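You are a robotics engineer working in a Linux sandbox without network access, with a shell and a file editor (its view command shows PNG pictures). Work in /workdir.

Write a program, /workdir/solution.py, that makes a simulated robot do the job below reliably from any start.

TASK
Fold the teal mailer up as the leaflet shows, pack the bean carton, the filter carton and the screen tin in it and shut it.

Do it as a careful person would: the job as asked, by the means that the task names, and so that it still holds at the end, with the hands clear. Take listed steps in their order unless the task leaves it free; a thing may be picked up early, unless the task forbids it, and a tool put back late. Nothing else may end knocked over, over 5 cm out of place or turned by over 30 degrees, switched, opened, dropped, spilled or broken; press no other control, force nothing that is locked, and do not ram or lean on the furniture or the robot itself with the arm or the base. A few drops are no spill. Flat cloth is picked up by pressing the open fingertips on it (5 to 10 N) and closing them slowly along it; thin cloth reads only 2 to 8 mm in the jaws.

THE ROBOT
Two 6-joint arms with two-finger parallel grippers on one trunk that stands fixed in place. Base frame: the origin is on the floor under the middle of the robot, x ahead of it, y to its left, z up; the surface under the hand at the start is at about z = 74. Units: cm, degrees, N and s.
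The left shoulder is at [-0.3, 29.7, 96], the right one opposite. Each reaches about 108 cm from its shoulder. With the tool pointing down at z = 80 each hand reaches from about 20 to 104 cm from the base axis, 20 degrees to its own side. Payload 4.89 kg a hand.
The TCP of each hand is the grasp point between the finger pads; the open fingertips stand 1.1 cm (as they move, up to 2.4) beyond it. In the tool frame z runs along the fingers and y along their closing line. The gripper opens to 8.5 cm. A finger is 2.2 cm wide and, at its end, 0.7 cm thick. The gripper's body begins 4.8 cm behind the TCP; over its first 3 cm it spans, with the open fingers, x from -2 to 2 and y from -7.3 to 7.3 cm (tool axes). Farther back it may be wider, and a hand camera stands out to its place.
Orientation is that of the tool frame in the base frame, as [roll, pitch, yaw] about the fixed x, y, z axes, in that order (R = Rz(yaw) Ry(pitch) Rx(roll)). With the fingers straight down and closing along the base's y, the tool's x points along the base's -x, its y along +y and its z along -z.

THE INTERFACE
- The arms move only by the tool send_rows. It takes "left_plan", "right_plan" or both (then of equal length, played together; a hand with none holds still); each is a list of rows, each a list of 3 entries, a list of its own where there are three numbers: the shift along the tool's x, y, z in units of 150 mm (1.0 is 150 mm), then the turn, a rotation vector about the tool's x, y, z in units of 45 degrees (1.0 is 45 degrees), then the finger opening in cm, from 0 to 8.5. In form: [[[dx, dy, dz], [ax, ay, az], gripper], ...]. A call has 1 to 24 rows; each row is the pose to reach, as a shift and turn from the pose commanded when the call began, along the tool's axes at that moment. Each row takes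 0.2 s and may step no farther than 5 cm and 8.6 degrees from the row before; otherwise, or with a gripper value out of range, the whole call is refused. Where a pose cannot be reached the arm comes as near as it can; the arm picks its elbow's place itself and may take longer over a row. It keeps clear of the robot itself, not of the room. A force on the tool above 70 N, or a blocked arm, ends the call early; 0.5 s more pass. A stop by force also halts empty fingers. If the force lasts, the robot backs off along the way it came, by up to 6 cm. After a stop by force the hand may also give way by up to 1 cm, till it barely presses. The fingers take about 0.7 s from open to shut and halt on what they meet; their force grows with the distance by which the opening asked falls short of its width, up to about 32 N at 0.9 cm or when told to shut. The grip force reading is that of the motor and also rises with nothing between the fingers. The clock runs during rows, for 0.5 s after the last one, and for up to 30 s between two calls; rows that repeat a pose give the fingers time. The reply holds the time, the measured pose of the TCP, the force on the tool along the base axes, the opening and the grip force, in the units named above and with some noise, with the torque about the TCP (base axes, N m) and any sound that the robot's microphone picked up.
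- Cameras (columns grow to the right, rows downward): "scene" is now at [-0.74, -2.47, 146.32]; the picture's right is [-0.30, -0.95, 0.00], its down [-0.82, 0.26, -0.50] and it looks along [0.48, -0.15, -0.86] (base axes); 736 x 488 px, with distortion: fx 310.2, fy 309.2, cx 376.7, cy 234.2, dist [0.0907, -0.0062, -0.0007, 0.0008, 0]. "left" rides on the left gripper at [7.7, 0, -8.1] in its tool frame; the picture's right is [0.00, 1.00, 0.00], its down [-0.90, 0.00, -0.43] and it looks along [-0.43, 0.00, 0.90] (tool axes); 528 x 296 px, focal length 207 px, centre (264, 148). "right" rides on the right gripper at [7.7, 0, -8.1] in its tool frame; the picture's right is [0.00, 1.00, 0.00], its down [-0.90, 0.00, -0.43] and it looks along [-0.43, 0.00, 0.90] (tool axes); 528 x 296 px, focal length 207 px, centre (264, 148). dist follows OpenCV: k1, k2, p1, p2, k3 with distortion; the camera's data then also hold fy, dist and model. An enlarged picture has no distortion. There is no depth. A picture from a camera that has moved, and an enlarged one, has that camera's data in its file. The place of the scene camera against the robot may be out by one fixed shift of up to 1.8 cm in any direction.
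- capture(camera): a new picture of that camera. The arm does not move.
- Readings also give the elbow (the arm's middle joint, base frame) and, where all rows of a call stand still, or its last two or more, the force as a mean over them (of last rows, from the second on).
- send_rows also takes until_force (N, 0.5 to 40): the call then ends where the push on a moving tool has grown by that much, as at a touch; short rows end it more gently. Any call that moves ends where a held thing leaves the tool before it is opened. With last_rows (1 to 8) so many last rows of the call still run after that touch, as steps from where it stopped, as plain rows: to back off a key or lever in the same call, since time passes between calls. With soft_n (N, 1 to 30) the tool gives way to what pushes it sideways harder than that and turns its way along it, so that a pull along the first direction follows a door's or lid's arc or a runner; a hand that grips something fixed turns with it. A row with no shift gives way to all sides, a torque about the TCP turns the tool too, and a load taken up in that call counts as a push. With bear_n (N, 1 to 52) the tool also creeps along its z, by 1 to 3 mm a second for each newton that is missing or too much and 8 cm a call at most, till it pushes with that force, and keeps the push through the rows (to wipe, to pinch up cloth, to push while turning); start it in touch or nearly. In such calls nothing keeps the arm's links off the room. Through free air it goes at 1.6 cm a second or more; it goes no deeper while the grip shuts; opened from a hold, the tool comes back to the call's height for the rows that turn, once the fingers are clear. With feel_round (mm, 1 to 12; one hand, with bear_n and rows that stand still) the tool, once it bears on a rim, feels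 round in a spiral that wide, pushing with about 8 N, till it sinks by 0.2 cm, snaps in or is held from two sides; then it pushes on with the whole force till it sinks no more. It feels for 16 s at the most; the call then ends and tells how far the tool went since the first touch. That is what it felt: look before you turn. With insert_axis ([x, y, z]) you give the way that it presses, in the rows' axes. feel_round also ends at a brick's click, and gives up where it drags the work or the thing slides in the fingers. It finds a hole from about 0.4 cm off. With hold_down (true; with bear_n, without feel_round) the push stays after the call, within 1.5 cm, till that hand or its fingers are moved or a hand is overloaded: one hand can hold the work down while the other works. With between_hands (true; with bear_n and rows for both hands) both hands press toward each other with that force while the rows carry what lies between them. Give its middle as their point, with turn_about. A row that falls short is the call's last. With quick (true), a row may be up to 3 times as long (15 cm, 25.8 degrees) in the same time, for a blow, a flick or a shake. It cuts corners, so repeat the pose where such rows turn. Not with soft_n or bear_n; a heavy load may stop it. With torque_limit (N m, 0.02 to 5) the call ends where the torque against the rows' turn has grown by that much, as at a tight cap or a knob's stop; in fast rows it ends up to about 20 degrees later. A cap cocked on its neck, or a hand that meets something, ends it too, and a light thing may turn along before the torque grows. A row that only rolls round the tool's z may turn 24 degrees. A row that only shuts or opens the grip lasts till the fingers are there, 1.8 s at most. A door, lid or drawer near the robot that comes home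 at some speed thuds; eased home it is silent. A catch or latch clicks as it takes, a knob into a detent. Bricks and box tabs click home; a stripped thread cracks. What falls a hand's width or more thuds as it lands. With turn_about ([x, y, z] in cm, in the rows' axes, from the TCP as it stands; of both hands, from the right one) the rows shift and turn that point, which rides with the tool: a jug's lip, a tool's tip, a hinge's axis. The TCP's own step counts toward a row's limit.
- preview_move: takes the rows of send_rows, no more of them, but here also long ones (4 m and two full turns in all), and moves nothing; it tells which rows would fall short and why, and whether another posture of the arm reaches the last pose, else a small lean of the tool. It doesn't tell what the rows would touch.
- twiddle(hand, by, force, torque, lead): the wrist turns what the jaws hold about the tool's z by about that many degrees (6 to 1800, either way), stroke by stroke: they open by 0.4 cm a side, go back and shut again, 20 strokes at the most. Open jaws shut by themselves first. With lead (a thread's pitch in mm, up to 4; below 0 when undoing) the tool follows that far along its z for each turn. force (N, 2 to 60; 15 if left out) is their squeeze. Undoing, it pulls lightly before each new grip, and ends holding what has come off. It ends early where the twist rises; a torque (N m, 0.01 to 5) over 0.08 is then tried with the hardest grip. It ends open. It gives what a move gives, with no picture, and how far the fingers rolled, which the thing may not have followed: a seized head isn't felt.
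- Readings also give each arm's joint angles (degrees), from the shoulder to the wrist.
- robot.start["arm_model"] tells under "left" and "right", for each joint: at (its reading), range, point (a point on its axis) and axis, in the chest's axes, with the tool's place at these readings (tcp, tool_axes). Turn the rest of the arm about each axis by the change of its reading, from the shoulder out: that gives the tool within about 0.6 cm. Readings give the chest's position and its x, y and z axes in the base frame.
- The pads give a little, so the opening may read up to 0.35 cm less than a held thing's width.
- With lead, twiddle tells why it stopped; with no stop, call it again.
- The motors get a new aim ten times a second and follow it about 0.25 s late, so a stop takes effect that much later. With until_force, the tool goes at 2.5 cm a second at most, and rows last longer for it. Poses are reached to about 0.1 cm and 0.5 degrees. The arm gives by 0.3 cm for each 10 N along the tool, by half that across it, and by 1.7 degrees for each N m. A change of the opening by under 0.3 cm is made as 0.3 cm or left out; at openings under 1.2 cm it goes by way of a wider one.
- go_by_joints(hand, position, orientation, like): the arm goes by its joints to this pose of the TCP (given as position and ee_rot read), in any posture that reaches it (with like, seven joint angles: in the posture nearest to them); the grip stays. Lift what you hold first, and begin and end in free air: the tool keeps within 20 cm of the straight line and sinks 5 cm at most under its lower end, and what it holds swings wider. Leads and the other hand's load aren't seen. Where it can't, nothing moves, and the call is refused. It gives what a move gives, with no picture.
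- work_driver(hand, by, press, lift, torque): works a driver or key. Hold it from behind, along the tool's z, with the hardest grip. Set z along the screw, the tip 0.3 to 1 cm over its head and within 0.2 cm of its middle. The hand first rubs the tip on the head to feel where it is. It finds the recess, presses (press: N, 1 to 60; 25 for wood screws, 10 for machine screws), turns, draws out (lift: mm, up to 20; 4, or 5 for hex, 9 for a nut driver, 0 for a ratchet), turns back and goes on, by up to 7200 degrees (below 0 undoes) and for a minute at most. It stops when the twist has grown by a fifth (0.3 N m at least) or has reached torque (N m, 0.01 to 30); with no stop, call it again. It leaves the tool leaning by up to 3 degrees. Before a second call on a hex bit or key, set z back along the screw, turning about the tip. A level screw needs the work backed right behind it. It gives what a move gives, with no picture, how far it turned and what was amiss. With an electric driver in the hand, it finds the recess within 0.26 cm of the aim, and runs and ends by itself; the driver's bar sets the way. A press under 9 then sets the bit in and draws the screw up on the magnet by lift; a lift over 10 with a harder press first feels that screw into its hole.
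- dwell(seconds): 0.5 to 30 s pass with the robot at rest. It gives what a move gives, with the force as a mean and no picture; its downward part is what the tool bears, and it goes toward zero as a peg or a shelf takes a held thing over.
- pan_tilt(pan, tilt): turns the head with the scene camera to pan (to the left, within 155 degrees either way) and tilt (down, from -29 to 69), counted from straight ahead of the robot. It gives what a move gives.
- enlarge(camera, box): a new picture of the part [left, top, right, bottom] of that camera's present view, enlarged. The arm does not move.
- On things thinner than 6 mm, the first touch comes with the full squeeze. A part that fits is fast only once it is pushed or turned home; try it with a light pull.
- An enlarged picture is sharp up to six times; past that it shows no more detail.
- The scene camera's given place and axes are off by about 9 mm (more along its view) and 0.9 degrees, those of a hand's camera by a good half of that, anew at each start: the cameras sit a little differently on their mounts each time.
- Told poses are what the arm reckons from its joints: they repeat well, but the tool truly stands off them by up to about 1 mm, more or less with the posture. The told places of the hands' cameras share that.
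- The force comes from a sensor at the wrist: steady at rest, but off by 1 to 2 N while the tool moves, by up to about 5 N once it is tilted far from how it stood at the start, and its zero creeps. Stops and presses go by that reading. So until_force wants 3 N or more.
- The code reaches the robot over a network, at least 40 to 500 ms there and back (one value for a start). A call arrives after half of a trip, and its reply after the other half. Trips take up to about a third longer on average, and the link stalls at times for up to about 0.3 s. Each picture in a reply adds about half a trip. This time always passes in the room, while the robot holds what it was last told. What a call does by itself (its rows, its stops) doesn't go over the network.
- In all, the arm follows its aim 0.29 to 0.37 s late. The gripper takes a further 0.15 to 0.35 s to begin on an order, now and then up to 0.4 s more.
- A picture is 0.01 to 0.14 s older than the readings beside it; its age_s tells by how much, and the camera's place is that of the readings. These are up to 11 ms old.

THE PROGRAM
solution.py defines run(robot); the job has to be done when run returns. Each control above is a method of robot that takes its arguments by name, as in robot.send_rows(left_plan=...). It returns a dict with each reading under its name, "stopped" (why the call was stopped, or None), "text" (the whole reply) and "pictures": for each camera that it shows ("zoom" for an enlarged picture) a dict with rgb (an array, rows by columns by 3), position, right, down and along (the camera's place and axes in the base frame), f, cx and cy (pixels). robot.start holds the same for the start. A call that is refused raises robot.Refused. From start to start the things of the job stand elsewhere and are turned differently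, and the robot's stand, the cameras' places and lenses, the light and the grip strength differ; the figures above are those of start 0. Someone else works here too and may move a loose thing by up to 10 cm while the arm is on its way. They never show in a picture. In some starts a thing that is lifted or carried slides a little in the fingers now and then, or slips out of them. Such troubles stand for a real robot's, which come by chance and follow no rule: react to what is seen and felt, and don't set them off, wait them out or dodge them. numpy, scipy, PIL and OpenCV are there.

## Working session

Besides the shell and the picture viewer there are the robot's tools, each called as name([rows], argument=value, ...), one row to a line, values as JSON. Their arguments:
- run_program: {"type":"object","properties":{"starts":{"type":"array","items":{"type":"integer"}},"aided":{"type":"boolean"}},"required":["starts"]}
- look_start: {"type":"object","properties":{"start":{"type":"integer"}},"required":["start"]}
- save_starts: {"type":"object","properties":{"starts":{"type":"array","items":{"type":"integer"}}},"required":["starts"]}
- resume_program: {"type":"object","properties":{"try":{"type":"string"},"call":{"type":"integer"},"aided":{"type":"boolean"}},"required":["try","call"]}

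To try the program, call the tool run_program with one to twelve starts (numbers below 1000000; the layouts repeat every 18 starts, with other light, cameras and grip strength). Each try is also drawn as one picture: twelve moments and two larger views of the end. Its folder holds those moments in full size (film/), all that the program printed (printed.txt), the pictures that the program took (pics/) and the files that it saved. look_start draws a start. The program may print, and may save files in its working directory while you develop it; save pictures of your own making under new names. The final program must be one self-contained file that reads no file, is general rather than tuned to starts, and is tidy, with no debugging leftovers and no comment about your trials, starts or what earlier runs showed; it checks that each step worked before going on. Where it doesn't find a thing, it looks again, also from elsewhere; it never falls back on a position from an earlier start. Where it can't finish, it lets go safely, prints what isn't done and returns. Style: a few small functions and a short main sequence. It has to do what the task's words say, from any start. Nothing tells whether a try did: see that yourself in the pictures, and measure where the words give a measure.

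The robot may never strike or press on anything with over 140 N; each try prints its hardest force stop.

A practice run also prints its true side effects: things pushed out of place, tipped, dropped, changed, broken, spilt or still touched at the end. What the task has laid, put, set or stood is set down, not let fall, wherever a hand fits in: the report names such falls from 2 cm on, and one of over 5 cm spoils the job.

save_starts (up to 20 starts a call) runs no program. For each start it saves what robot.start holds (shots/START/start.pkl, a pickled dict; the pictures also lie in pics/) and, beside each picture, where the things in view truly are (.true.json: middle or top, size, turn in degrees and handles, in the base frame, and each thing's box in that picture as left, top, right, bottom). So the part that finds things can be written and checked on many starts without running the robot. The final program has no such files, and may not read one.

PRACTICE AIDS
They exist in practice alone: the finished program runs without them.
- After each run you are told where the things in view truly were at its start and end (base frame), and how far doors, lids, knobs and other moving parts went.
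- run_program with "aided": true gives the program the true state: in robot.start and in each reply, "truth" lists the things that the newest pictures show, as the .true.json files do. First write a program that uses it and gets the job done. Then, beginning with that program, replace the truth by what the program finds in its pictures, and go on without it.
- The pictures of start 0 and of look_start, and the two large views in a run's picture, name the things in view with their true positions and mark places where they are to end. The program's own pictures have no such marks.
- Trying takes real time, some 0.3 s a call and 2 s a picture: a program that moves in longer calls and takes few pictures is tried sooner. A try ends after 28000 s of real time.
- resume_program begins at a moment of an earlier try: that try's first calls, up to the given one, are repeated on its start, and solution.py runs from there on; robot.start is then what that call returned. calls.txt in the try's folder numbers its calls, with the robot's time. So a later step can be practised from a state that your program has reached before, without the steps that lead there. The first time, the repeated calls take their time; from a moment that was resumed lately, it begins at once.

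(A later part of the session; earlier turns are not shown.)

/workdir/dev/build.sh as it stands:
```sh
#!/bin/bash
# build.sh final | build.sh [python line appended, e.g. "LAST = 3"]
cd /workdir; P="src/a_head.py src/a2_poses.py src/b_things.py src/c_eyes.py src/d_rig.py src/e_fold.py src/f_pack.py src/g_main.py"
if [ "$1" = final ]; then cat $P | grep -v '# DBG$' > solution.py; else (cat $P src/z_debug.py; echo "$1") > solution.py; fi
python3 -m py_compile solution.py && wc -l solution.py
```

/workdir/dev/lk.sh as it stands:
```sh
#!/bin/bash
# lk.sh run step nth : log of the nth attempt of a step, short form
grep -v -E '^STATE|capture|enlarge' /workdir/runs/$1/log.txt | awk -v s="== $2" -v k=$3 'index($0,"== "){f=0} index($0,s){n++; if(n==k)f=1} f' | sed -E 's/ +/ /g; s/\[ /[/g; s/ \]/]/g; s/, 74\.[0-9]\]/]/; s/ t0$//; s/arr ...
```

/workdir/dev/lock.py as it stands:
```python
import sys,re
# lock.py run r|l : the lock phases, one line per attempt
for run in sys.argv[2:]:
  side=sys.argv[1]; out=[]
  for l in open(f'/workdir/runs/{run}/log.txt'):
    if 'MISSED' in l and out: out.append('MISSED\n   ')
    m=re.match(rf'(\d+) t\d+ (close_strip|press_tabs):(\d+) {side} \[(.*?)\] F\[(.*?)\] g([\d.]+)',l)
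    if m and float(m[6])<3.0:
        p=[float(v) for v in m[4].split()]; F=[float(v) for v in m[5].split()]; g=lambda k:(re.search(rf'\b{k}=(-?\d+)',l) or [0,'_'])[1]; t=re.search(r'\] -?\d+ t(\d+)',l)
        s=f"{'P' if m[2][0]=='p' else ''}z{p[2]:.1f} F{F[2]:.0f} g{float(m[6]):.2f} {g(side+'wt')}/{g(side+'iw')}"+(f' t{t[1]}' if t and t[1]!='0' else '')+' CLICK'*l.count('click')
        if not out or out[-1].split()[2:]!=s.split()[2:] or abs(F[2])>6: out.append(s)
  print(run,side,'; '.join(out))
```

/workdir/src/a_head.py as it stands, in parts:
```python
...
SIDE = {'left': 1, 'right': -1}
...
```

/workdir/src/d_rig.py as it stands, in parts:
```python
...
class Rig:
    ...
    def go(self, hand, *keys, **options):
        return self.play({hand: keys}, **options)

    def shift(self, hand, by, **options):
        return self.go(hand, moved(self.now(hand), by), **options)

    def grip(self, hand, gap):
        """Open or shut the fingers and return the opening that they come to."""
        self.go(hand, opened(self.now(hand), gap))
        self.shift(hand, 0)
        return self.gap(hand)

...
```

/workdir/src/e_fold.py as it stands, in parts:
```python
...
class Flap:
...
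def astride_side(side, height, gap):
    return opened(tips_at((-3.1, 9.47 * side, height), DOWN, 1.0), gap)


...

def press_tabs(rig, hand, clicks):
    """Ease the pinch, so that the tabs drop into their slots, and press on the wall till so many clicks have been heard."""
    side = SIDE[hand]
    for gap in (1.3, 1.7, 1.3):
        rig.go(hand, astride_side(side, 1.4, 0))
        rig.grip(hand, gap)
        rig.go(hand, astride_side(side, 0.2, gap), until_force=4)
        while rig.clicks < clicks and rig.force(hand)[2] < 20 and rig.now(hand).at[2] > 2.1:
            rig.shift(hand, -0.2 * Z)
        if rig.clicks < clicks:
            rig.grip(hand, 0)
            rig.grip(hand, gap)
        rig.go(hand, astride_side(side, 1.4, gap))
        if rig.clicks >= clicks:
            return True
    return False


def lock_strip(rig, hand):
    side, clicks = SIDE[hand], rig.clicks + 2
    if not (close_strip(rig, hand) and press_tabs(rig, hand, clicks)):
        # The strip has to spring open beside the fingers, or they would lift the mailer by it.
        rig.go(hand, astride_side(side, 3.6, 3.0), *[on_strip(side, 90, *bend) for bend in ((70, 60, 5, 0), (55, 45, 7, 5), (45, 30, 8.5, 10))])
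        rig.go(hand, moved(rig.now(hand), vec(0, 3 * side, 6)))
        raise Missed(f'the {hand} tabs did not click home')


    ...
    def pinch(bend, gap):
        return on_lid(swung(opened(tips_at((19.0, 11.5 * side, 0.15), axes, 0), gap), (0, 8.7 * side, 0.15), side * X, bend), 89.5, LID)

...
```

resume_program(try="053_start17", call=119, aided=true)

```text
start 17: the program ran to its end; ended at 302 s after 32 calls; force stops 0; side effects: gift box left dust is still touched; gift box right side is still touched; gift box right inner is still touched; picture: runs/058_start17/film.png
truly, at the start (base frame, cm): teal mailer middle [42.7, 2.4, 74.1], turned -82.0 degrees; bean carton middle [39.8, -30.2, 74.9], turned -132.0 degrees; teal mailer inside top [43.1, 2.4, 74.3], turned -82.0 degrees; filter carton middle [58.1, -16.6, 74.8], turned -171.0 degrees; screen tin middle [62.2, -28.8, 74.8], turned -39.0 degrees; teal mailer tuck flap middle [70.4, 6.3, 74.1], turned to -0.0 degrees (shut 90.0, open 0.0); teal mailer lid middle [61.4, 5.1, 74.1], turned to -0.0 degrees (shut 90.0, open 0.0); teal mailer left lid wing middle [59.8, 16.4, 74.1], turned to 0.0 degrees (shut 90.0, open 0.0); water tank middle [60.1, -52.7, 79.6], turned -90.0 degrees; mailer leaflet middle [87.9, 7.6, 87.3], turned -90.0 degrees; brew glass middle [60.1, -43.5, 79.0], turned -90.0 degrees; teal mailer back wall middle [52.1, 3.7, 74.1], turned to -0.0 degrees (shut 90.0, open 0.0); teal mailer left back ear middle [50.3, 15.7, 74.1], turned to 0.0 degrees (shut 90.0, open 0.0); teal mailer right lid wing middle [63.0, -6.3, 74.1], turned to 0.0 degrees (shut 90.0, open 0.0); glass rack middle [60.1, -48.1, 75.7], turned -90.0 degrees; coffee flask middle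 [50.1, -43.6, 77.9], turned -90.0 degrees
truly, at the end (base frame, cm): teal mailer middle [45.7, 3.9, 75.0], turned -80.0 degrees; bean carton middle [39.8, -30.2, 74.9], turned -132.0 degrees; teal mailer inside top [46.1, 4.0, 75.2], turned -80.0 degrees; filter carton middle [59.7, -16.0, 74.8], turned -170.0 degrees; screen tin middle [62.2, -28.8, 74.8], turned -39.0 degrees; teal mailer right front ear middle [44.0, -6.0, 78.7], turned to 89.5 degrees (shut 90.0, open 0.0); teal mailer right inner wall middle [47.3, -5.1, 78.9], turned to 100.2 degrees (shut 90.0, open 0.0); teal mailer right outer wall middle [47.4, -5.7, 78.8], turned to 89.8 degrees (shut 90.0, open 0.0); teal mailer right wall top middle [47.3, -5.4, 82.5], turned to 80.1 degrees (shut 90.0, open 0.0); teal mailer left lid wing middle [51.8, 16.7, 87.5], turned to 1.4 degrees (shut 90.0, open 0.0); teal mailer front wall middle [39.8, 2.9, 78.7], turned to 87.7 degrees (shut 90.0, open 0.0); teal mailer lid middle [53.8, 5.4, 87.5], turned to -26.5 degrees (shut 90.0, open 0.0); teal mailer back wall middle [51.5, 4.9, 78.7], turned to 91.0 degrees (shut 90.0, open 0.0); teal mailer tuck flap middle [57.7, 6.1, 95.6], turned to -0.5 degrees (shut 90.0, open 0.0); teal mailer left back ear middle [47.2, 14.4, 78.4], turned to 78.5 degrees (shut 90.0, open 0.0); teal mailer left front ear middle [40.7, 12.9, 78.6], turned to 86.5 degrees (shut 90.0, open 0.0)
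truly, parts that move: teal mailer tuck flap turns from 90 (shut) to 0 (open) degrees: -0 at the start, -0.5 to -0 on the way, -0.5 at the end; teal mailer lid turns from 90 (shut) to 0 (open) degrees: -0 at the start, -27.6 to -0 on the way, -26.5 at the end; teal mailer left lid wing turns from 90 (shut) to 0 (open) degrees: 0 at the start, 0 to 1.7 on the way, 1.4 at the end; teal mailer back wall turns from 90 (shut) to 0 (open) degrees: -0 at the start, -0 to 91.8 on the way, 91 at the end; teal mailer left back ear turns from 90 (shut) to 0 (open) degrees: 0 at the start, 0 to 78.8 on the way, 78.5 at the end; teal mailer right lid wing turns from 90 (shut) to 0 (open) degrees: 0 at the start, 0 to 1.3 on the way, 1.2 at the end; teal mailer right wall top turns from 90 (shut) to 0 (open) degrees: 66.7 at the start, 66.7 to 99 on the way, 80.1 at the end; teal mailer right inner wall turns from 90 (shut) to 0 (open) degrees: 20.8 at the start, 20.8 to 110.9 on the way, 100.2 at the end
```

```bash
cd /workdir; cat $(ls -d runs/*|tail -1)/log.txt
```

```text
121  y8.03 z6.43 F1,4 g5.80 88.6/77.2/25.6 f88.2 b91.1 t0
122  y7.88 z5.28 F0,2 g5.56 90.2/91.9/24.2 f88.2 b91.0 t0
123  y7.80 z3.96 F-0,3 g5.28 90.1/98.9/32.1 f88.1 b91.1 t0
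124  y8.00 z2.75 F-0,3 g4.44 90.1/98.9/43.5 f88.1 b91.0 t0
125  y8.47 z2.07 F2,4 g3.40 90.3/99.0/56.4 f88.1 b91.1 t0
126  y8.84 z1.59 F2,4 g2.68 90.0/91.7/71.7 f87.9 b91.1 t0
127  y9.39 z1.62 F-1,11 g2.32 89.2/85.2/81.7 f87.8 b91.0 t0
128  y9.39 z1.62 F-0,13 g2.32 89.3/84.6/82.5 f87.8 b91.1 t0
129  y9.40 z1.62 F-1,10 g2.28 89.4/84.0/83.2 f87.8 b91.1 t0
130  y9.50 z1.67 F0,3 g0.96 90.0/69.3/110.7 f87.7 b91.1 t0
131  y9.52 z1.54 F-0,0 g1.40 89.7/69.9/106.2 f87.7 b91.1 t0
132  y9.52 z1.54 F-0,1 g1.40 89.7/69.9/106.2 f87.7 b91.1 t0
133  y9.51 z1.05 F1,3 g1.44 89.7/69.9/106.2 f87.7 b91.1 t0
134  y9.51 z1.05 F1,3 g1.44 89.7/69.8/106.3 f87.7 b91.1 t0
135  y9.51 z1.05 F0,3 g1.44 89.7/69.8/106.3 f87.7 b91.1 t0
136  y9.53 z0.87 F1,4 g1.44 89.7/69.8/106.3 f87.7 b91.1 t0
137  y9.50 z0.63 F-0,5 g1.48 89.8/69.8/106.4 f87.7 b91.1 t0
138  y9.51 z0.52 F0,7 g1.48 89.8/69.8/106.4 f87.7 b91.1 t0
139  y9.51 z0.50 F1,12 g1.48 89.8/69.8/106.4 f87.7 b91.1 t0
140  y9.49 z0.47 F3,17 g1.48 89.8/69.8/106.4 f87.7 b91.1 t0
141  y9.51 z0.56 F-0,2 g2.20 89.7/69.8/106.5 f87.7 b91.1 t0
142  y9.51 z0.56 F0,2 g2.20 89.7/69.8/106.4 f87.7 b91.1 t0
143  y9.43 z2.59 F-0,-0 g2.20 89.7/69.8/106.4 f87.7 b91.1 t0
144  y9.43 z2.62 F0,0 g0.96 90.0/69.1/110.9 f87.7 b91.1 t0
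145  y9.43 z2.62 F0,0 g0.96 90.0/69.1/110.9 f87.7 b91.1 t0
146  y9.43 z2.61 F1,5 g0.96 90.0/69.1/110.9 f87.7 b91.1 t0
147  y9.43 z2.61 F2,10 g0.96 90.0/69.1/110.9 f87.7 b91.1 t0
148  y9.43 z2.60 F2,18 g0.96 90.0/69.3/110.7 f87.7 b91.1 t0
149  y9.42 z2.50 F3,21 g0.96 90.0/69.7/110.3 f87.7 b91.1 t0
150  y9.42 z2.31 F2,21 g0.96 90.0/80.1/100.2 f87.7 b91.0 t0 CLICK CLICK
151  y9.46 z3.24 F1,-1 g0.96 89.8/80.1/100.2 f87.7 b91.0 t0
```

```bash
cd /workdir; python3 - <<'EOF'
import re
p='src/e_fold.py'; s=open(p).read()
a=s.index('def press_tabs'); b=s.index('def lock_strip')
s=s[:a]+'''def press_tabs(rig, hand, clicks):
    """Ease the pinch, so that the tabs find their slots, and press the wall down with the palm or in a new pinch.

    Tells whether so many clicks have been heard.
    """
    by_palm, in_pinch = (1.3, 1.0, 1.3, 12), (2.2, 3.3, 0, 36)
    rig.shift(hand, -2 * Z, until_force=4)
    for ease, height, gap, force in (by_palm, in_pinch, in_pinch, by_palm, in_pinch, in_pinch):
        rig.grip(hand, ease)
        rig.go(hand, astride_side(SIDE[hand], height, ease))
        rig.grip(hand, gap)
        for _ in range(10):
            if rig.clicks < clicks and rig.force(hand)[2] < force:
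                rig.shift(hand, -0.22 * Z)
        if rig.clicks < clicks:
            rig.shift(hand, -2 * Z, until_force=4)
        if rig.clicks >= clicks:
            rig.grip(hand, 2.2)
            return True
    return False


'''+s[b:]
open(p,'w').write(s)
EOF
dev/build.sh ""
```

```text
1091 solution.py
```

run_program(starts=[45,16,17,15,60,61], aided=true)

```text
start 45: the program ran to its end; ended at 639 s after 342 calls; force stops 0; side effects: none; picture: runs/059_start45/film.png
truly, at the start (base frame, cm): teal mailer middle [37.0, 11.6, 74.1], turned -82.0 degrees; bean carton middle [50.0, -21.1, 74.9], turned 169.0 degrees; teal mailer inside top [37.4, 11.7, 74.3], turned -82.0 degrees; filter carton middle [47.6, -30.1, 74.8], turned 164.0 degrees; screen tin middle [34.4, -24.4, 74.8], turned -154.0 degrees; brew glass middle [60.1, -38.5, 79.0], turned -90.0 degrees; coffee flask middle [50.1, -38.6, 77.9], turned -90.0 degrees; water tank middle [60.1, -47.7, 79.6], turned -90.0 degrees; glass rack middle [60.1, -43.1, 75.7], turned -90.0 degrees; teal mailer lid middle [55.7, 14.4, 74.1], turned to -0.0 degrees (shut 90.0, open 0.0); flask funnel middle [40.1, -38.6, 74.8], turned -90.0 degrees; teal mailer back wall middle [46.4, 13.0, 74.1], turned to -0.0 degrees (shut 90.0, open 0.0); drip sieve middle [50.1, -48.1, 74.7], turned -90.0 degrees; teal mailer right lid wing middle [57.4, 3.1, 74.1], turned to 0.0 degrees (shut 90.0, open 0.0); teal mailer tuck flap middle [64.6, 15.7, 74.1], turned to -0.0 degrees (shut 90.0, open 0.0); teal mailer left lid wing middle [54.0, 25.7, 74.1], turned to 0.0 degrees (shut 90.0, open 0.0)
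truly, at the end (base frame, cm): teal mailer middle [45.5, 16.4, 74.1], turned -81.0 degrees; teal mailer left wall top middle [44.0, 25.8, 81.5], turned to 81.9 degrees (shut 90.0, open 0.0); teal mailer right wall top middle [47.0, 7.0, 81.5], turned to 82.1 degrees (shut 90.0, open 0.0); teal mailer left lid wing middle [44.3, 24.7, 78.5], turned to 96.1 degrees (shut 90.0, open 0.0); teal mailer left outer wall middle [43.9, 26.1, 77.8], turned to 89.7 degrees (shut 90.0, open 0.0); teal mailer right lid wing middle [47.0, 8.1, 78.5], turned to 96.1 degrees (shut 90.0, open 0.0); teal mailer left inner wall middle [44.0, 25.4, 78.0], turned to 97.5 degrees (shut 90.0, open 0.0); teal mailer right outer wall middle [47.1, 6.7, 77.8], turned to 89.7 degrees (shut 90.0, open 0.0); teal mailer right inner wall middle [47.0, 7.4, 77.9], turned to 97.2 degrees (shut 90.0, open 0.0); teal mailer right front ear middle [43.8, 6.5, 77.7], turned to 89.5 degrees (shut 90.0, open 0.0); teal mailer lid middle [45.5, 16.4, 81.2], turned to 91.3 degrees (shut 90.0, open 0.0); teal mailer back wall middle [51.2, 17.3, 77.8], turned to 91.0 degrees (shut 90.0, open 0.0); teal mailer tuck flap middle [39.9, 15.5, 77.7], turned to 88.4 degrees (shut 90.0, open 0.0); teal mailer front wall middle [39.6, 15.4, 77.8], turned to 89.3 degrees (shut 90.0, open 0.0)
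truly, parts that move: teal mailer lid turns from 90 (shut) to 0 (open) degrees: -0 at the start, -65.4 to 91.3 on the way, 91.3 at the end; teal mailer back wall turns from 90 (shut) to 0 (open) degrees: -0 at the start, -0 to 147.7 on the way, 91 at the end; teal mailer right lid wing turns from 90 (shut) to 0 (open) degrees: 0 at the start, 0 to 161.8 on the way, 96.1 at the end; teal mailer tuck flap turns from 90 (shut) to 0 (open) degrees: -0 at the start, -0.9 to 118.8 on the way, 88.4 at the end; teal mailer left lid wing turns from 90 (shut) to 0 (open) degrees: 0 at the start, -0.2 to 162.5 on the way, 96.1 at the end; teal mailer right wall top turns from 90 (shut) to 0 (open) degrees: 0 at the start, 0 to 99.2 on the way, 82.1 at the end; teal mailer left wall top turns from 90 (shut) to 0 (open) degrees: 0 at the start, 0 to 99.7 on the way, 81.9 at the end; teal mailer right inner wall turns from 90 (shut) to 0 (open) degrees: 0 at the start, 0 to 108.4 on the way, 97.2 at the end

start 16: the program ran to its end; ended at 663 s after 349 calls; force stops 0; side effects: none; picture: runs/059_start16/film.png
truly, at the start (base frame, cm): teal mailer middle [40.8, 27.4, 74.1], turned -87.0 degrees; bean carton middle [45.9, -11.8, 74.9], turned 1.0 degrees; teal mailer inside top [41.2, 27.4, 74.3], turned -87.0 degrees; filter carton middle [55.1, -2.0, 74.8], turned -93.0 degrees; screen tin middle [59.0, -12.3, 74.8], turned -34.0 degrees; teal mailer left lid wing middle [59.1, 39.9, 74.1], turned to 0.0 degrees (shut 90.0, open 0.0); teal mailer lid middle [59.7, 28.5, 74.1], turned to -0.0 degrees (shut 90.0, open 0.0); teal mailer left back ear middle [49.5, 40.1, 74.1], turned to 0.0 degrees (shut 90.0, open 0.0); teal mailer tuck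 flap middle [68.8, 29.0, 74.1], turned to -0.0 degrees (shut 90.0, open 0.0); brew glass middle [55.1, -28.5, 79.0], turned -90.0 degrees; teal mailer back wall middle [50.4, 28.0, 74.1], turned to -0.0 degrees (shut 90.0, open 0.0); mailer leaflet middle [84.4, 23.9, 87.3], turned -88.0 degrees; teal mailer right lid wing middle [60.4, 17.1, 74.1], turned to 0.0 degrees (shut 90.0, open 0.0); teal mailer left outer wall middle [40.1, 40.9, 74.1], turned to -0.0 degrees (shut 90.0, open 0.0); teal mailer left wall top middle [39.8, 44.9, 74.1], turned to 0.0 degrees (shut 90.0, open 0.0); coffee flask middle [45.1, -28.6, 77.9], turned -90.0 degrees
truly, at the end (base frame, cm): teal mailer left wall top middle [44.1, 37.3, 81.5], turned to 81.9 degrees (shut 90.0, open 0.0); teal mailer right wall top middle [46.5, 18.4, 81.5], turned to 82.1 degrees (shut 90.0, open 0.0); teal mailer left lid wing middle [44.4, 36.2, 78.5], turned to 95.9 degrees (shut 90.0, open 0.0); teal mailer left outer wall middle [44.0, 37.6, 77.8], turned to 89.7 degrees (shut 90.0, open 0.0); teal mailer left inner wall middle [44.1, 36.9, 78.0], turned to 97.5 degrees (shut 90.0, open 0.0); teal mailer right lid wing middle [46.5, 19.6, 78.5], turned to 97.8 degrees (shut 90.0, open 0.0); teal mailer right outer wall middle [46.6, 18.1, 77.8], turned to 89.7 degrees (shut 90.0, open 0.0); teal mailer right inner wall middle [46.5, 18.8, 77.9], turned to 97.3 degrees (shut 90.0, open 0.0); teal mailer right front ear middle [43.3, 18.0, 77.7], turned to 89.5 degrees (shut 90.0, open 0.0); teal mailer lid middle [45.3, 27.8, 81.2], turned to 91.3 degrees (shut 90.0, open 0.0); teal mailer back wall middle [51.1, 28.6, 77.8], turned to 91.0 degrees (shut 90.0, open 0.0); teal mailer tuck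 flap middle [39.7, 27.1, 77.7], turned to 88.4 degrees (shut 90.0, open 0.0); teal mailer front wall middle [39.4, 27.1, 77.8], turned to 89.3 degrees (shut 90.0, open 0.0); mailer leaflet middle [84.4, 23.9, 87.3], turned -88.0 degrees
truly, parts that move: teal mailer left lid wing turns from 90 (shut) to 0 (open) degrees: 0 at the start, 0 to 162.1 on the way, 95.9 at the end; teal mailer lid turns from 90 (shut) to 0 (open) degrees: -0 at the start, -66.3 to 91.3 on the way, 91.3 at the end; teal mailer left back ear turns from 90 (shut) to 0 (open) degrees: 0 at the start, -29.4 to 136 on the way, 89.5 at the end; teal mailer tuck flap turns from 90 (shut) to 0 (open) degrees: -0 at the start, -0.7 to 119.4 on the way, 88.4 at the end; teal mailer back wall turns from 90 (shut) to 0 (open) degrees: -0 at the start, -0 to 147.6 on the way, 91 at the end; teal mailer right lid wing turns from 90 (shut) to 0 (open) degrees: 0 at the start, -0.1 to 164.8 on the way, 97.8 at the end; teal mailer left outer wall turns from 90 (shut) to 0 (open) degrees: -0 at the start, -0 to 90.3 on the way, 89.7 at the end; teal mailer left wall top turns from 90 (shut) to 0 (open) degrees: 0 at the start, -0.1 to 99.8 on the way, 81.9 at the end

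start 17: the program ran to its end; ended at 596 s after 342 calls; force stops 0; side effects: none; picture: runs/059_start17/film.png
truly, at the start (base frame, cm): teal mailer middle [42.7, 2.4, 74.1], turned -82.0 degrees; bean carton middle [39.8, -30.2, 74.9], turned -132.0 degrees; teal mailer inside top [43.1, 2.4, 74.3], turned -82.0 degrees; filter carton middle [58.1, -16.6, 74.8], turned -171.0 degrees; screen tin middle [62.2, -28.8, 74.8], turned -39.0 degrees; teal mailer tuck flap middle [70.4, 6.3, 74.1], turned to -0.0 degrees (shut 90.0, open 0.0); teal mailer lid middle [61.4, 5.1, 74.1], turned to -0.0 degrees (shut 90.0, open 0.0); teal mailer left lid wing middle [59.8, 16.4, 74.1], turned to 0.0 degrees (shut 90.0, open 0.0); water tank middle [60.1, -52.7, 79.6], turned -90.0 degrees; mailer leaflet middle [87.9, 7.6, 87.3], turned -90.0 degrees; brew glass middle [60.1, -43.5, 79.0], turned -90.0 degrees; teal mailer back wall middle [52.1, 3.7, 74.1], turned to -0.0 degrees (shut 90.0, open 0.0); teal mailer left back ear middle [50.3, 15.7, 74.1], turned to 0.0 degrees (shut 90.0, open 0.0); teal mailer right lid wing middle [63.0, -6.3, 74.1], turned to 0.0 degrees (shut 90.0, open 0.0); glass rack middle [60.1, -48.1, 75.7], turned -90.0 degrees; coffee flask middle [50.1, -43.6, 77.9], turned -90.0 degrees
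truly, at the end (base frame, cm): teal mailer middle [45.8, 3.8, 74.1], turned -78.0 degrees; teal mailer left wall top middle [43.9, 13.2, 81.5], turned to 81.8 degrees (shut 90.0, open 0.0); teal mailer right wall top middle [47.8, -5.5, 81.5], turned to 82.7 degrees (shut 90.0, open 0.0); teal mailer left lid wing middle [44.3, 12.0, 78.5], turned to 97.7 degrees (shut 90.0, open 0.0); teal mailer left outer wall middle [43.8, 13.5, 77.8], turned to 89.7 degrees (shut 90.0, open 0.0); teal mailer right lid wing middle [47.7, -4.3, 78.5], turned to 97.3 degrees (shut 90.0, open 0.0); teal mailer left inner wall middle [44.0, 12.8, 78.0], turned to 97.6 degrees (shut 90.0, open 0.0); teal mailer right outer wall middle [47.8, -5.8, 77.8], turned to 89.7 degrees (shut 90.0, open 0.0); teal mailer right inner wall middle [47.7, -5.1, 77.9], turned to 96.7 degrees (shut 90.0, open 0.0); teal mailer lid middle [45.9, 3.8, 81.2], turned to 91.3 degrees (shut 90.0, open 0.0); teal mailer back wall middle [51.5, 5.0, 77.8], turned to 91.0 degrees (shut 90.0, open 0.0); teal mailer tuck flap middle [40.3, 2.7, 77.7], turned to 88.4 degrees (shut 90.0, open 0.0); teal mailer front wall middle [40.0, 2.6, 77.8], turned to 89.3 degrees (shut 90.0, open 0.0); brew glass middle [60.1, -43.5, 79.0], turned -90.0 degrees; coffee flask middle [50.1, -43.6, 77.9], turned -90.0 degrees; flask funnel middle [40.1, -43.6, 74.8], turned -90.0 degrees
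truly, parts that move: teal mailer tuck flap turns from 90 (shut) to 0 (open) degrees: -0 at the start, -0.2 to 120.3 on the way, 88.4 at the end; teal mailer lid turns from 90 (shut) to 0 (open) degrees: -0 at the start, -65.4 to 91.3 on the way, 91.3 at the end; teal mailer left lid wing turns from 90 (shut) to 0 (open) degrees: 0 at the start, -0.5 to 164.9 on the way, 97.7 at the end; teal mailer back wall turns from 90 (shut) to 0 (open) degrees: -0 at the start, -0 to 146.1 on the way, 91 at the end; teal mailer left back ear turns from 90 (shut) to 0 (open) degrees: 0 at the start, -26.3 to 136.7 on the way, 89.5 at the end; teal mailer right lid wing turns from 90 (shut) to 0 (open) degrees: 0 at the start, -0.2 to 164.2 on the way, 97.3 at the end; teal mailer left wall top turns from 90 (shut) to 0 (open) degrees: 0 at the start, 0 to 99.8 on the way, 81.8 at the end; teal mailer right outer wall turns from 90 (shut) to 0 (open) degrees: -0 at the start, -0 to 90.3 on the way, 89.7 at the end

start 15: the program ran to its end; ended at 599 s after 364 calls; force stops 0; side effects: none; picture: runs/059_start15/film.png
truly, at the start (base frame, cm): teal mailer middle [43.0, 11.9, 74.1], turned -100.0 degrees; bean carton middle [31.2, -23.3, 74.9], turned 104.0 degrees; teal mailer inside top [43.4, 11.9, 74.3], turned -100.0 degrees; filter carton middle [51.3, -15.5, 74.8], turned 10.0 degrees; screen tin middle [28.6, -9.3, 74.8], turned 140.0 degrees; brew glass middle [55.1, -38.5, 79.0], turned -90.0 degrees; water tank middle [55.1, -47.7, 79.6], turned -90.0 degrees; mailer leaflet middle [84.4, 13.3, 87.3], turned -91.0 degrees; glass rack middle [55.1, -43.1, 75.7], turned -90.0 degrees; coffee flask middle [45.1, -38.6, 77.9], turned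 -90.0 degrees; teal mailer left lid wing middle [63.6, 19.8, 74.1], turned to 0.0 degrees (shut 90.0, open 0.0); teal mailer lid middle [61.6, 8.6, 74.1], turned to -0.0 degrees (shut 90.0, open 0.0); teal mailer left back ear middle [54.4, 22.2, 74.1], turned to 0.0 degrees (shut 90.0, open 0.0); teal mailer tuck flap middle [70.5, 7.0, 74.1], turned to -0.0 degrees (shut 90.0, open 0.0); teal mailer back wall middle [52.4, 10.2, 74.1], turned to -0.0 degrees (shut 90.0, open 0.0); drip sieve middle [45.1, -48.1, 74.7], turned -90.0 degrees
truly, at the end (base frame, cm): teal mailer left wall top middle [46.1, 23.5, 81.5], turned to 81.9 degrees (shut 90.0, open 0.0); teal mailer right wall top middle [44.4, 4.5, 81.5], turned to 82.1 degrees (shut 90.0, open 0.0); teal mailer left lid wing middle [46.1, 22.4, 78.5], turned to 96.2 degrees (shut 90.0, open 0.0); teal mailer right lid wing middle [44.6, 5.6, 78.5], turned to 96.0 degrees (shut 90.0, open 0.0); teal mailer left outer wall middle [46.1, 23.8, 77.8], turned to 89.7 degrees (shut 90.0, open 0.0); teal mailer right outer wall middle [44.3, 4.2, 77.8], turned to 89.7 degrees (shut 90.0, open 0.0); teal mailer left inner wall middle [46.0, 23.1, 78.0], turned to 97.5 degrees (shut 90.0, open 0.0); teal mailer right inner wall middle [44.4, 4.9, 77.9], turned to 97.3 degrees (shut 90.0, open 0.0); teal mailer right front ear middle [41.1, 4.8, 77.7], turned to 89.5 degrees (shut 90.0, open 0.0); teal mailer lid middle [45.2, 14.0, 81.2], turned to 91.3 degrees (shut 90.0, open 0.0); teal mailer back wall middle [51.0, 13.5, 77.8], turned to 91.0 degrees (shut 90.0, open 0.0); teal mailer front wall middle [39.3, 14.6, 77.8], turned to 89.3 degrees (shut 90.0, open 0.0); teal mailer tuck flap middle [39.6,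 14.5, 77.7], turned to 88.4 degrees (shut 90.0, open 0.0); brew glass middle [55.1, -38.5, 79.0], turned -90.0 degrees; coffee flask middle [45.1, -38.6, 77.9], turned -90.0 degrees
truly, parts that move: teal mailer left lid wing turns from 90 (shut) to 0 (open) degrees: 0 at the start, -0.4 to 162.5 on the way, 96.2 at the end; teal mailer lid turns from 90 (shut) to 0 (open) degrees: -0 at the start, -64.2 to 91.3 on the way, 91.3 at the end; teal mailer left back ear turns from 90 (shut) to 0 (open) degrees: 0 at the start, -27.9 to 134.9 on the way, 89.5 at the end; teal mailer tuck flap turns from 90 (shut) to 0 (open) degrees: -0 at the start, -0.9 to 119.1 on the way, 88.4 at the end; teal mailer back wall turns from 90 (shut) to 0 (open) degrees: -0 at the start, -0 to 147.2 on the way, 91 at the end; teal mailer left wall top turns from 90 (shut) to 0 (open) degrees: 0 at the start, -0.1 to 99.7 on the way, 81.9 at the end; teal mailer right wall top turns from 90 (shut) to 0 (open) degrees: 0 at the start, 0 to 98.9 on the way, 82.1 at the end; teal mailer left outer wall turns from 90 (shut) to 0 (open) degrees: -0 at the start, -0 to 90.3 on the way, 89.7 at the end
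the fingers missed the screen tin: trying again

start 60: the program ran to its end; ended at 711 s after 357 calls; force stops 0; side effects: none; picture: runs/059_start60/film.png
truly, at the start (base frame, cm): teal mailer middle [45.7, 12.1, 74.1], turned -103.0 degrees; bean carton middle [38.2, -25.0, 74.9], turned -144.0 degrees; teal mailer inside top [46.1, 12.0, 74.3], turned -103.0 degrees; filter carton middle [56.9, -13.8, 74.8], turned -25.0 degrees; screen tin middle [51.8, -31.6, 74.8], turned 41.0 degrees; teal mailer back wall middle [55.0, 10.0, 74.1], turned to -0.0 degrees (shut 90.0, open 0.0); teal mailer lid middle [64.2, 8.0, 74.1], turned to -0.0 degrees (shut 90.0, open 0.0); teal mailer left back ear middle [57.5, 21.9, 74.1], turned to 0.0 degrees (shut 90.0, open 0.0); teal mailer right back ear middle [52.2, -1.8, 74.1], turned to 0.0 degrees (shut 90.0, open 0.0); teal mailer left lid wing middle [66.6, 19.2, 74.1], turned to 0.0 degrees (shut 90.0, open 0.0); teal mailer right lid wing middle [61.7, -3.1, 74.1], turned to 0.0 degrees (shut 90.0, open 0.0); brew glass middle [60.1, -43.5, 79.0], turned -90.0 degrees; teal mailer left outer wall middle [48.6, 25.3, 74.1], turned to -0.0 degrees (shut 90.0, open 0.0); teal mailer right outer wall middle [42.7, -1.1, 74.1], turned to -0.0 degrees (shut 90.0, open 0.0); coffee flask middle [50.1, -43.6, 77.9], turned -90.0 degrees; teal mailer tuck flap middle [73.0, 6.0, 74.1], turned to -0.0 degrees (shut 90.0, open 0.0)
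truly, at the end (base frame, cm): teal mailer middle [45.0, 12.6, 74.1], turned -96.0 degrees; teal mailer left wall top middle [46.0, 22.0, 81.5], turned to 82.5 degrees (shut 90.0, open 0.0); teal mailer right wall top middle [44.0, 3.1, 81.5], turned to 82.3 degrees (shut 90.0, open 0.0); teal mailer left lid wing middle [46.0, 20.9, 78.5], turned to 96.2 degrees (shut 90.0, open 0.0); teal mailer right lid wing middle [44.2, 4.2, 78.5], turned to 96.3 degrees (shut 90.0, open 0.0); teal mailer left outer wall middle [46.0, 22.4, 77.8], turned to 89.7 degrees (shut 90.0, open 0.0); teal mailer right outer wall middle [43.9, 2.8, 77.8], turned to 89.7 degrees (shut 90.0, open 0.0); teal mailer left inner wall middle [45.9, 21.6, 77.9], turned to 96.9 degrees (shut 90.0, open 0.0); teal mailer right inner wall middle [44.0, 3.5, 77.9], turned to 97.1 degrees (shut 90.0, open 0.0); teal mailer right front ear middle [40.7, 3.4, 77.7], turned to 89.5 degrees (shut 90.0, open 0.0); teal mailer lid middle [45.0, 12.6, 81.2], turned to 91.3 degrees (shut 90.0, open 0.0); teal mailer back wall middle [50.8, 11.9, 77.8], turned to 91.0 degrees (shut 90.0, open 0.0); teal mailer tuck flap middle [39.4, 13.1, 77.7], turned to 88.4 degrees (shut 90.0, open 0.0); teal mailer front wall middle [39.1, 13.2, 77.8], turned to 89.3 degrees (shut 90.0, open 0.0)
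truly, parts that move: teal mailer back wall turns from 90 (shut) to 0 (open) degrees: -0 at the start, -0 to 147.4 on the way, 91 at the end; teal mailer lid turns from 90 (shut) to 0 (open) degrees: -0 at the start, -65.9 to 91.3 on the way, 91.3 at the end; teal mailer left back ear turns from 90 (shut) to 0 (open) degrees: 0 at the start, -28.6 to 134.9 on the way, 89.5 at the end; teal mailer right back ear turns from 90 (shut) to 0 (open) degrees: 0 at the start, -28.6 to 130.9 on the way, 89.5 at the end; teal mailer left lid wing turns from 90 (shut) to 0 (open) degrees: 0 at the start, -0.2 to 162.1 on the way, 96.2 at the end; teal mailer right lid wing turns from 90 (shut) to 0 (open) degrees: 0 at the start, -0.5 to 162 on the way, 96.3 at the end; teal mailer left outer wall turns from 90 (shut) to 0 (open) degrees: -0 at the start, -0 to 90.3 on the way, 89.7 at the end; teal mailer right outer wall turns from 90 (shut) to 0 (open) degrees: -0 at the start, -0 to 90.3 on the way, 89.7 at the end

start 61: the program ran to its end; ended at 744 s after 341 calls; force stops 0; side effects: none; picture: runs/059_start61/film.png
truly, at the start (base frame, cm): teal mailer middle [38.2, 20.2, 74.1], turned -83.0 degrees; bean carton middle [40.9, -14.2, 74.9], turned 86.0 degrees; teal mailer inside top [38.6, 20.3, 74.3], turned -83.0 degrees; filter carton middle [51.4, -10.6, 74.8], turned 126.0 degrees; screen tin middle [55.3, 4.6, 74.8], turned -23.0 degrees; brew glass middle [55.1, -23.5, 79.0], turned -90.0 degrees; coffee flask middle [45.1, -23.6, 77.9], turned -90.0 degrees; water tank middle [55.1, -32.7, 79.6], turned -90.0 degrees; glass rack middle [55.1, -28.1, 75.7], turned -90.0 degrees; teal mailer left lid wing middle [55.5,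 33.9, 74.1], turned to 0.0 degrees (shut 90.0, open 0.0); teal mailer right inner wall middle [40.8, -1.0, 74.1], turned to 0.0 degrees (shut 90.0, open 0.0); drip sieve middle [45.1, -33.1, 74.7], turned -90.0 degrees; flask funnel middle [35.1, -23.6, 74.8], turned -90.0 degrees; mailer leaflet middle [82.7, 25.0, 87.3], turned -92.0 degrees; teal mailer right wall top middle [40.3, 2.9, 74.1], turned to 0.0 degrees (shut 90.0, open 0.0); teal mailer left back ear middle [46.0, 33.4, 74.1], turned to 0.0 degrees (shut 90.0, open 0.0)
truly, at the end (base frame, cm): teal mailer middle [45.1, 24.0, 74.1], turned -80.0 degrees; teal mailer right wall top middle [46.7, 14.7, 81.5], turned to 82.1 degrees (shut 90.0, open 0.0); teal mailer left wall top middle [43.5, 33.4, 81.5], turned to 81.9 degrees (shut 90.0, open 0.0); teal mailer right lid wing middle [46.7, 15.8, 78.5], turned to 95.8 degrees (shut 90.0, open 0.0); teal mailer left lid wing middle [43.8, 32.4, 78.5], turned to 95.7 degrees (shut 90.0, open 0.0); teal mailer right outer wall middle [46.7, 14.3, 77.8], turned to 89.7 degrees (shut 90.0, open 0.0); teal mailer left outer wall middle [43.4, 33.7, 77.8], turned to 89.7 degrees (shut 90.0, open 0.0); teal mailer right inner wall middle [46.6, 15.0, 77.9], turned to 97.3 degrees (shut 90.0, open 0.0); teal mailer left inner wall middle [43.6, 33.0, 78.0], turned to 97.5 degrees (shut 90.0, open 0.0); teal mailer right front ear middle [43.4, 14.1, 77.7], turned to 89.5 degrees (shut 90.0, open 0.0); teal mailer lid middle [45.1, 24.0, 81.2], turned to 91.3 degrees (shut 90.0, open 0.0); teal mailer back wall middle [50.8, 25.0, 77.8], turned to 91.0 degrees (shut 90.0, open 0.0); teal mailer front wall middle [39.2, 23.0, 77.8], turned to 89.3 degrees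 (shut 90.0, open 0.0); teal mailer tuck flap middle [39.5, 23.1, 77.7], turned to 88.4 degrees (shut 90.0, open 0.0); brew glass middle [55.1, -23.5, 79.0], turned -90.0 degrees; coffee flask middle [45.1, -23.6, 77.9], turned -90.0 degrees
truly, parts that move: teal mailer left lid wing turns from 90 (shut) to 0 (open) degrees: 0 at the start, -0.2 to 161.7 on the way, 95.7 at the end; teal mailer right inner wall turns from 90 (shut) to 0 (open) degrees: 0 at the start, 0 to 110 on the way, 97.3 at the end; teal mailer right wall top turns from 90 (shut) to 0 (open) degrees: 0 at the start, 0 to 99 on the way, 82.1 at the end; teal mailer left back ear turns from 90 (shut) to 0 (open) degrees: 0 at the start, -30.8 to 137 on the way, 89.5 at the end; teal mailer left wall top turns from 90 (shut) to 0 (open) degrees: 0 at the start, 0 to 99.6 on the way, 81.9 at the end; teal mailer left outer wall turns from 90 (shut) to 0 (open) degrees: -0 at the start, -0 to 90.3 on the way, 89.7 at the end; teal mailer right outer wall turns from 90 (shut) to 0 (open) degrees: -0 at the start, -0 to 90.3 on the way, 89.7 at the end; teal mailer left inner wall turns from 90 (shut) to 0 (open) degrees: 0 at the start, 0 to 107.9 on the way, 97.5 at the end
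```

```bash
cd /workdir; cp solution.py dev/debug_059.py; for s in r l; do python3 dev/lock.py $s 059_start{45,16,17,15,60,61} | cut -c1-700; done; grep -h MISSED runs/059_*/log.txt | cut -c1-100; dev/lk.sh 059_start15 "pack screen" 1 200
```

```text
059_start45 r z1.8 F7 g2.40 89/76; z1.8 F16 g1.80 76/96; z1.8 F14 g0.92 72/108 t1; z1.8 F14 g0.96 72/108 t1; Pz1.8 F-1 g0.96 74/106; Pz1.7 F-0 g1.32 78/101; Pz1.7 F0 g1.32 79/101; Pz1.0 F0 g1.32 79/100; Pz0.6 F1 g1.32 80/100; Pz0.4 F2 g1.36 80/99 CLICK CLICK; Pz0.4 F3 g2.24 80/99
059_start16 r z1.8 F6 g2.64 96/67; z1.8 F11 g2.29 86/80; z1.8 F11 g2.24 85/82; z1.8 F12 g2.24 85/82; z1.8 F3 g2.09 81/87; z2.1 F-2 g0.97 70/110; Pz1.9 F-0 g0.92 70/110; Pz1.9 F-1 g1.23 78/101; Pz1.9 F-1 g1.23 79/101; Pz1.0 F0 g1.23 79/100; Pz0.4 F1 g1.23 80/99; Pz0.3 F6 g1.28 80/99 CLICK CLICK; Pz0.4 F0 g2.16 80/99
059_start17 r z1.7 F4 g2.56 92/72; z1.7 F13 g2.20 84/84; z1.7 F13 g2.20 84/84; z1.7 F14 g2.04 80/90; z1.7 F4 g0.92 71/109; Pz1.7 F0 g1.32 79/100; Pz1.0 F1 g1.32 80/100; Pz0.6 F1 g1.32 80/99; Pz0.4 F2 g1.32 80/99 CLICK CLICK; Pz0.4 F3 g2.24 80/99
059_start15 r z1.7 F6 g2.31 86/81; z1.7 F11 g1.48 71/103; z1.6 F11 g0.91 70/110; z1.6 F11 g0.91 70/110; Pz1.6 F-0 g1.33 78/102; Pz1.6 F-1 g1.33 78/101; Pz0.6 F0 g1.33 79/101; Pz0.4 F3 g1.33 81/99 CLICK CLICK; Pz0.4 F3 g2.21 81/99; MISSED
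   
059_start60 r z1.7 F4 g2.56 91/73; z1.7 F13 g2.20 83/85; z1.7 F12 g2.17 82/86; z1.7 F14 g2.07 81/88; z1.7 F3 g0.97 69/111; Pz1.7 F1 g0.97 70/111; Pz1.7 F0 g1.52 71/103; Pz1.7 F0 g1.52 71/104; Pz1.4 F8 g1.56 71/104; Pz1.3 F7 g1.56 71/104; Pz1.3 F7 g1.56 71/104; Pz1.1 F8 g1.56 71/104; Pz0.9 F8 g1.56 71/104; Pz0.7 F8 g1.56 71/104; Pz0.6 F10 g1.60 71/104; Pz0.5 F14 g1.56 71/104; Pz0.5 F1 g1.56 71/105; Pz0.6 F2 g2.20 71/105; Pz0.6 F2 g2.20 71/104; Pz3.3 F-0 g0.97 71/109; Pz3.3 F10 g0.97 71/109; Pz3.3 F14 g0.97 71/109; Pz3.3 F19 g0.97 72/108; Pz3.1 F21 g0.97 81/100 CLICK CLICK; Pz3.2 F-1 g2.24 81/98
059_start61 r z1.6 F4 g2.52 89/76; z1.7 F13 g2.09 80/89; z1.6 F10 g0.92 70/110; z1.6 F10 g0.92 70/110; Pz1.6 F1 g1.31 77/102; Pz1.6 F1 g1.31 78/102; Pz1.0 F1 g1.31 78/101; Pz0.5 F4 g1.31 80/99 CLICK CLICK; Pz0.5 F4 g2.20 80/99
059_start45 l z2.0 F12 g2.52 94/69; z2.0 F19 g1.60 73/101; z1.9 F17 g0.96 70/110; z1.9 F19 g0.96 70/110; Pz1.9 F1 g0.92 71/110; Pz1.9 F0 g1.32 78/101; Pz1.0 F1 g1.32 79/101; Pz1.0 F1 g1.32 79/100; Pz0.4 F3 g1.32 81/99 CLICK CLICK; Pz0.4 F4 g2.24 81/99
059_start16 l z1.8 F7 g2.68 96/67; z1.8 F15 g2.35 89/77; z1.8 F15 g2.35 88/78; z1.8 F15 g2.31 88/78; z1.9 F8 g1.17 69/108; z2.0 F-3 g0.92 72/108 t1; Pz1.8 F1 g0.92 73/107; Pz1.8 F0 g1.32 79/100; Pz1.0 F-0 g1.32 80/100; Pz1.0 F-0 g1.32 80/99; Pz0.4 F1 g1.32 81/99 CLICK CLICK; Pz0.4 F2 g2.24 81/99
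059_start17 l z1.7 F4 g2.64 96/67; z1.7 F11 g2.32 86/80; z1.7 F12 g2.08 81/88; z1.7 F12 g1.96 79/91; z1.8 F2 g0.92 72/108; Pz1.7 F-0 g0.92 76/104; Pz1.7 F0 g1.24 80/100; Pz1.7 F-0 g1.24 80/99; Pz1.1 F-0 g1.24 80/99 CLICK CLICK; Pz1.1 F-0 g1.24 80/99; Pz1.1 F-0 g2.24 80/99
059_start15 l z2.0 F16 g2.55 96/67; z2.0 F24 g2.08 83/85; z2.0 F24 g2.08 83/86; z2.0 F24 g2.03 82/86; z2.1 F13 g2.00 81/88; z2.1 F2 g0.91 72/108; Pz2.1 F0 g1.33 79/100; Pz1.0 F1 g1.33 80/100; Pz1.0 F1 g1.33 80/99; Pz0.4 F3 g1.33 80/99 CLICK CLICK; Pz0.5 F4 g2.24 80/99; MISSED
   
059_start60 l z1.8 F6 g2.60 95/69; z1.8 F14 g2.24 85/82; z1.8 F14 g2.20 84/83; z1.8 F14 g2.07 82/87; z1.8 F8 g0.91 72/108; Pz1.8 F-1 g0.91 78/103; Pz1.8 F-0 g1.23 80/99 CLICK CLICK; Pz1.8 F0 g1.23 80/99; Pz1.1 F0 g2.24 80/99
059_start61 l z1.8 F9 g2.59 95/68; z1.8 F20 g2.20 85/82; z1.8 F21 g2.00 80/90; z1.8 F21 g1.96 79/91; z1.8 F6 g0.92 72/108; Pz1.8 F-0 g1.37 79/100; Pz1.8 F0 g1.37 80/100; Pz1.0 F0 g1.37 80/99; Pz0.8 F0 g1.37 80/99 CLICK CLICK; Pz0.8 F0 g2.23 80/99
# 302 MISSED the fingers missed the screen tin | fw=90 llw=96 low=90 lwt=81 l=-32 rbe=90 rfe=90 riw=
# 287 == pack screen tin | bw=90 fw=90 l=-32 rbe=90 rfe=90 riw=97 row=90 rwt=82
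288 pack l [1.95 18.97 28.02] F[-0.2 0.2 0.7] g6.03 r [2.07 -19.05 27.98] F[0.6 -0.1 -0.7] g6.01 | liw=98 low=90 lwt=81 l=-32 rbe=90 riw=97 row=90 rwt=82
# 291 mailer [45.36 14.03 74. -5.31] seen 152 | liw=98 low=90 lwt=81 l=-32 rbe=90 riw=97 row=90 rwt=82
292 look_for r [-0.05 -26. 26.04] F[-0. 0.5 0.3] g8.48 | liw=98 low=90 lwt=81 l=-32 row=90 rwt=82
# 294 screen tin [28.81 -9.08 74. 12.57] seen 31 true [28.6, -9.3] 140.0 | liw=98 low=90 lwt=81 l=-32 row=90 rwt=82
# 295 crowding [np.int64(0), np.int64(0), np.int64(0)] | liw=98 low=90 lwt=81 l=-32 row=90 rwt=82
296 pick_up r [-14.44 -24.59 9.75] F[-0.2 -0. 0.7] g6.99 | fw=90 lwt=81 l=-32 rbe=90 rfe=90 riw=97 row=90 rwt=82
# 298 screen tin [28.74 -9.13 74. 0.96] seen 39 true [28.6, -9.3] 140.0 | fw=90 lwt=81 l=-32 rbe=90 rfe=90 riw=97 row=90 rwt=82
299 pick_up r [-14.43 -24.66 5.28] F[0.4 0.1 0.6] g6.99 | fw=90 lwt=81 l=-32 rbe=90 rfe=90 riw=97 row=90 rwt=82
300 pick_up r [-14.46 -24.73 0.75] F[0.6 -0. 0.2] g6.99 | fw=90 low=90 lwt=81 l=-32 rbe=90 rfe=90 riw=97 row=90 rwt=82
301 pick_up r [-14.47 -24.72 0.21] F[0.6 -0. 0.] g4.6 | fw=90 low=90 lwt=81 l=-32 rbe=90 rfe=90 riw=97 row=90 rwt=82
302 pick_up r [-14.47 -24.72 0.21] F[0.4 0. 0.2] g4.6 | fw=90 low=90 lwt=81 l=-32 rbe=90 rfe=90 riw=97 row=90 rwt=82
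# 302 MISSED the fingers missed the screen tin | fw=90 low=90 lwt=81 l=-32 rbe=90 rfe=90 riw=97 row=90 rwt=82
303 let_go r [-14.47 -24.72 0.64] F[0.2 0.3 0.4] g6.6 | fw=90 low=90 lwt=81 l=-32 rbe=90 rfe=90 riw=97 row=90 rwt=82
304 let_go r [-14.5 -24.66 9.62] F[-0.3 -0. 0.] g6.6 | fw=90 lwt=81 l=-32 rbe=90 rfe=90 riw=97 row=90 rwt=82
305 stand_clear l [1.99 18.95 28.02] F[-0.4 -0.8 0.6] g6.03 r [1.97 -19.02 28.01] F[-0.2 0.2 -0.5] g6.01 | liw=98 low=90 lwt=81 l=-32 rbe=90 riw=97 row=90 rwt=82
```

View /workdir/runs/059_start61/film.png

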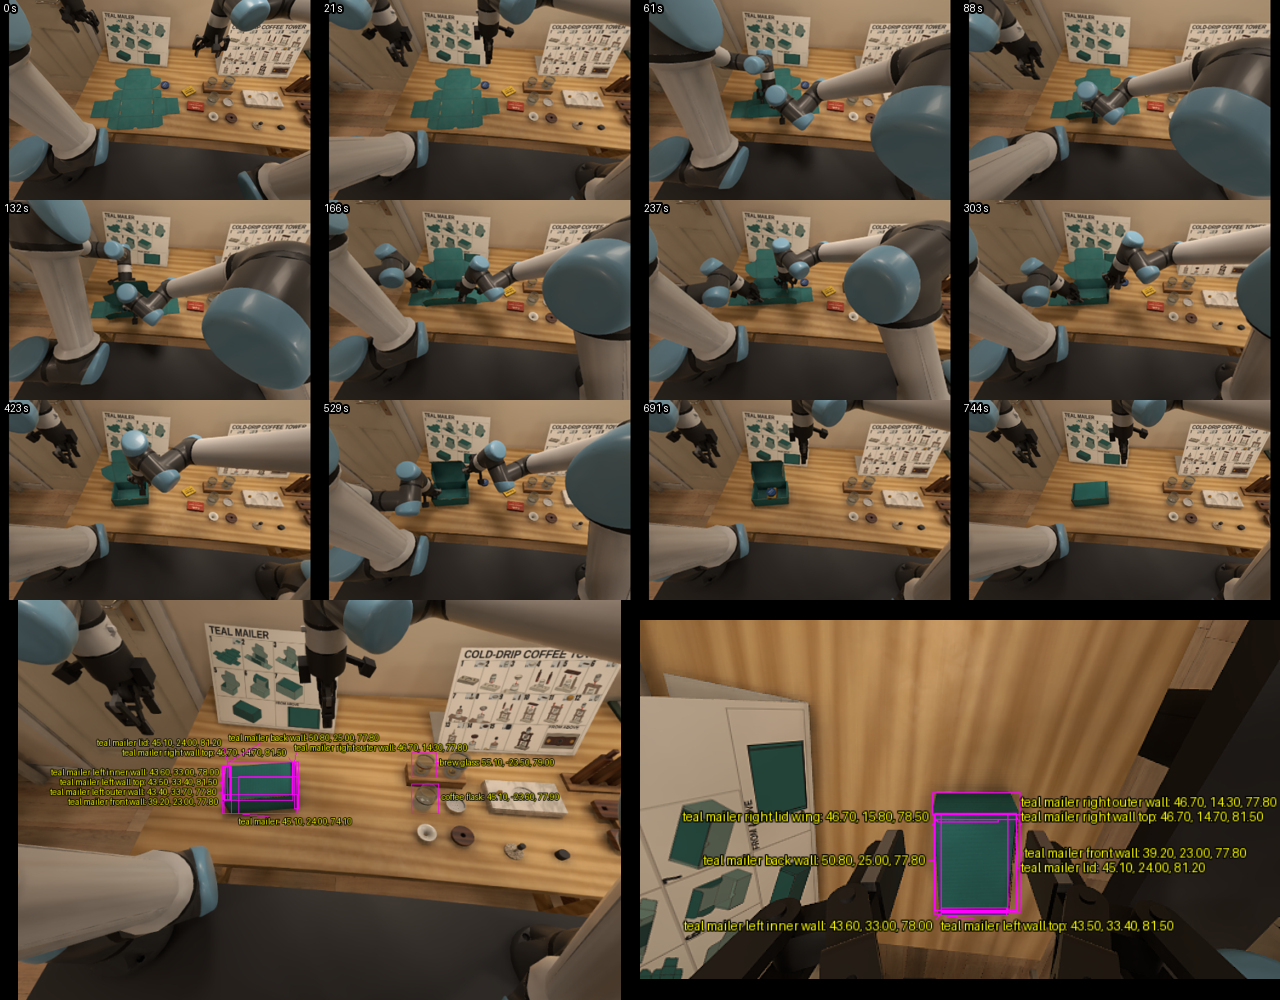

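```bash
cd /workdir; dev/lk.sh 059_start15 "pack screen" 2 120 | grep '^#'
```

```text
# 305 == pack screen tin | liw=98 low=90 lwt=81 l=-32 rbe=90 riw=97 row=90 rwt=82
# 309 mailer [45.35 14.03 74. -5.24] seen 158 | liw=98 low=90 lwt=81 l=-32 rbe=90 riw=97 row=90 rwt=82
# 312 screen tin [34.86 -2.94 74. -19.64] seen 44 true [34.8, -3.1] 137.0 | liw=98 low=90 lwt=81 l=-32 row=90 rwt=82
# 313 crowding [np.int64(0), np.int64(0), np.int64(0)] | liw=98 low=90 lwt=81 l=-32 row=90 rwt=82
# 316 screen tin [34.95 -2.92 74. -3.82] seen 43 true [34.8, -3.1] 137.0 | bw=90 fw=90 lwt=81 rbe=90 rfe=90 riw=97 row=9
# 322 in hand [-0.04 0.13 -0.49] -0.1 seen 21 true [41.2, 14.4, 84.2] 137.0 | bw=90 fw=90 liw=98 low=90 lwt=81 l=-32 rfe
# 329 area 40 true [45.7, 14.0, 78.7] 137.0 | bw=90 fw=90 liw=98 low=90 lwt=81 l=-32 rfe=90 riw=97 row=90 rwt=82
```

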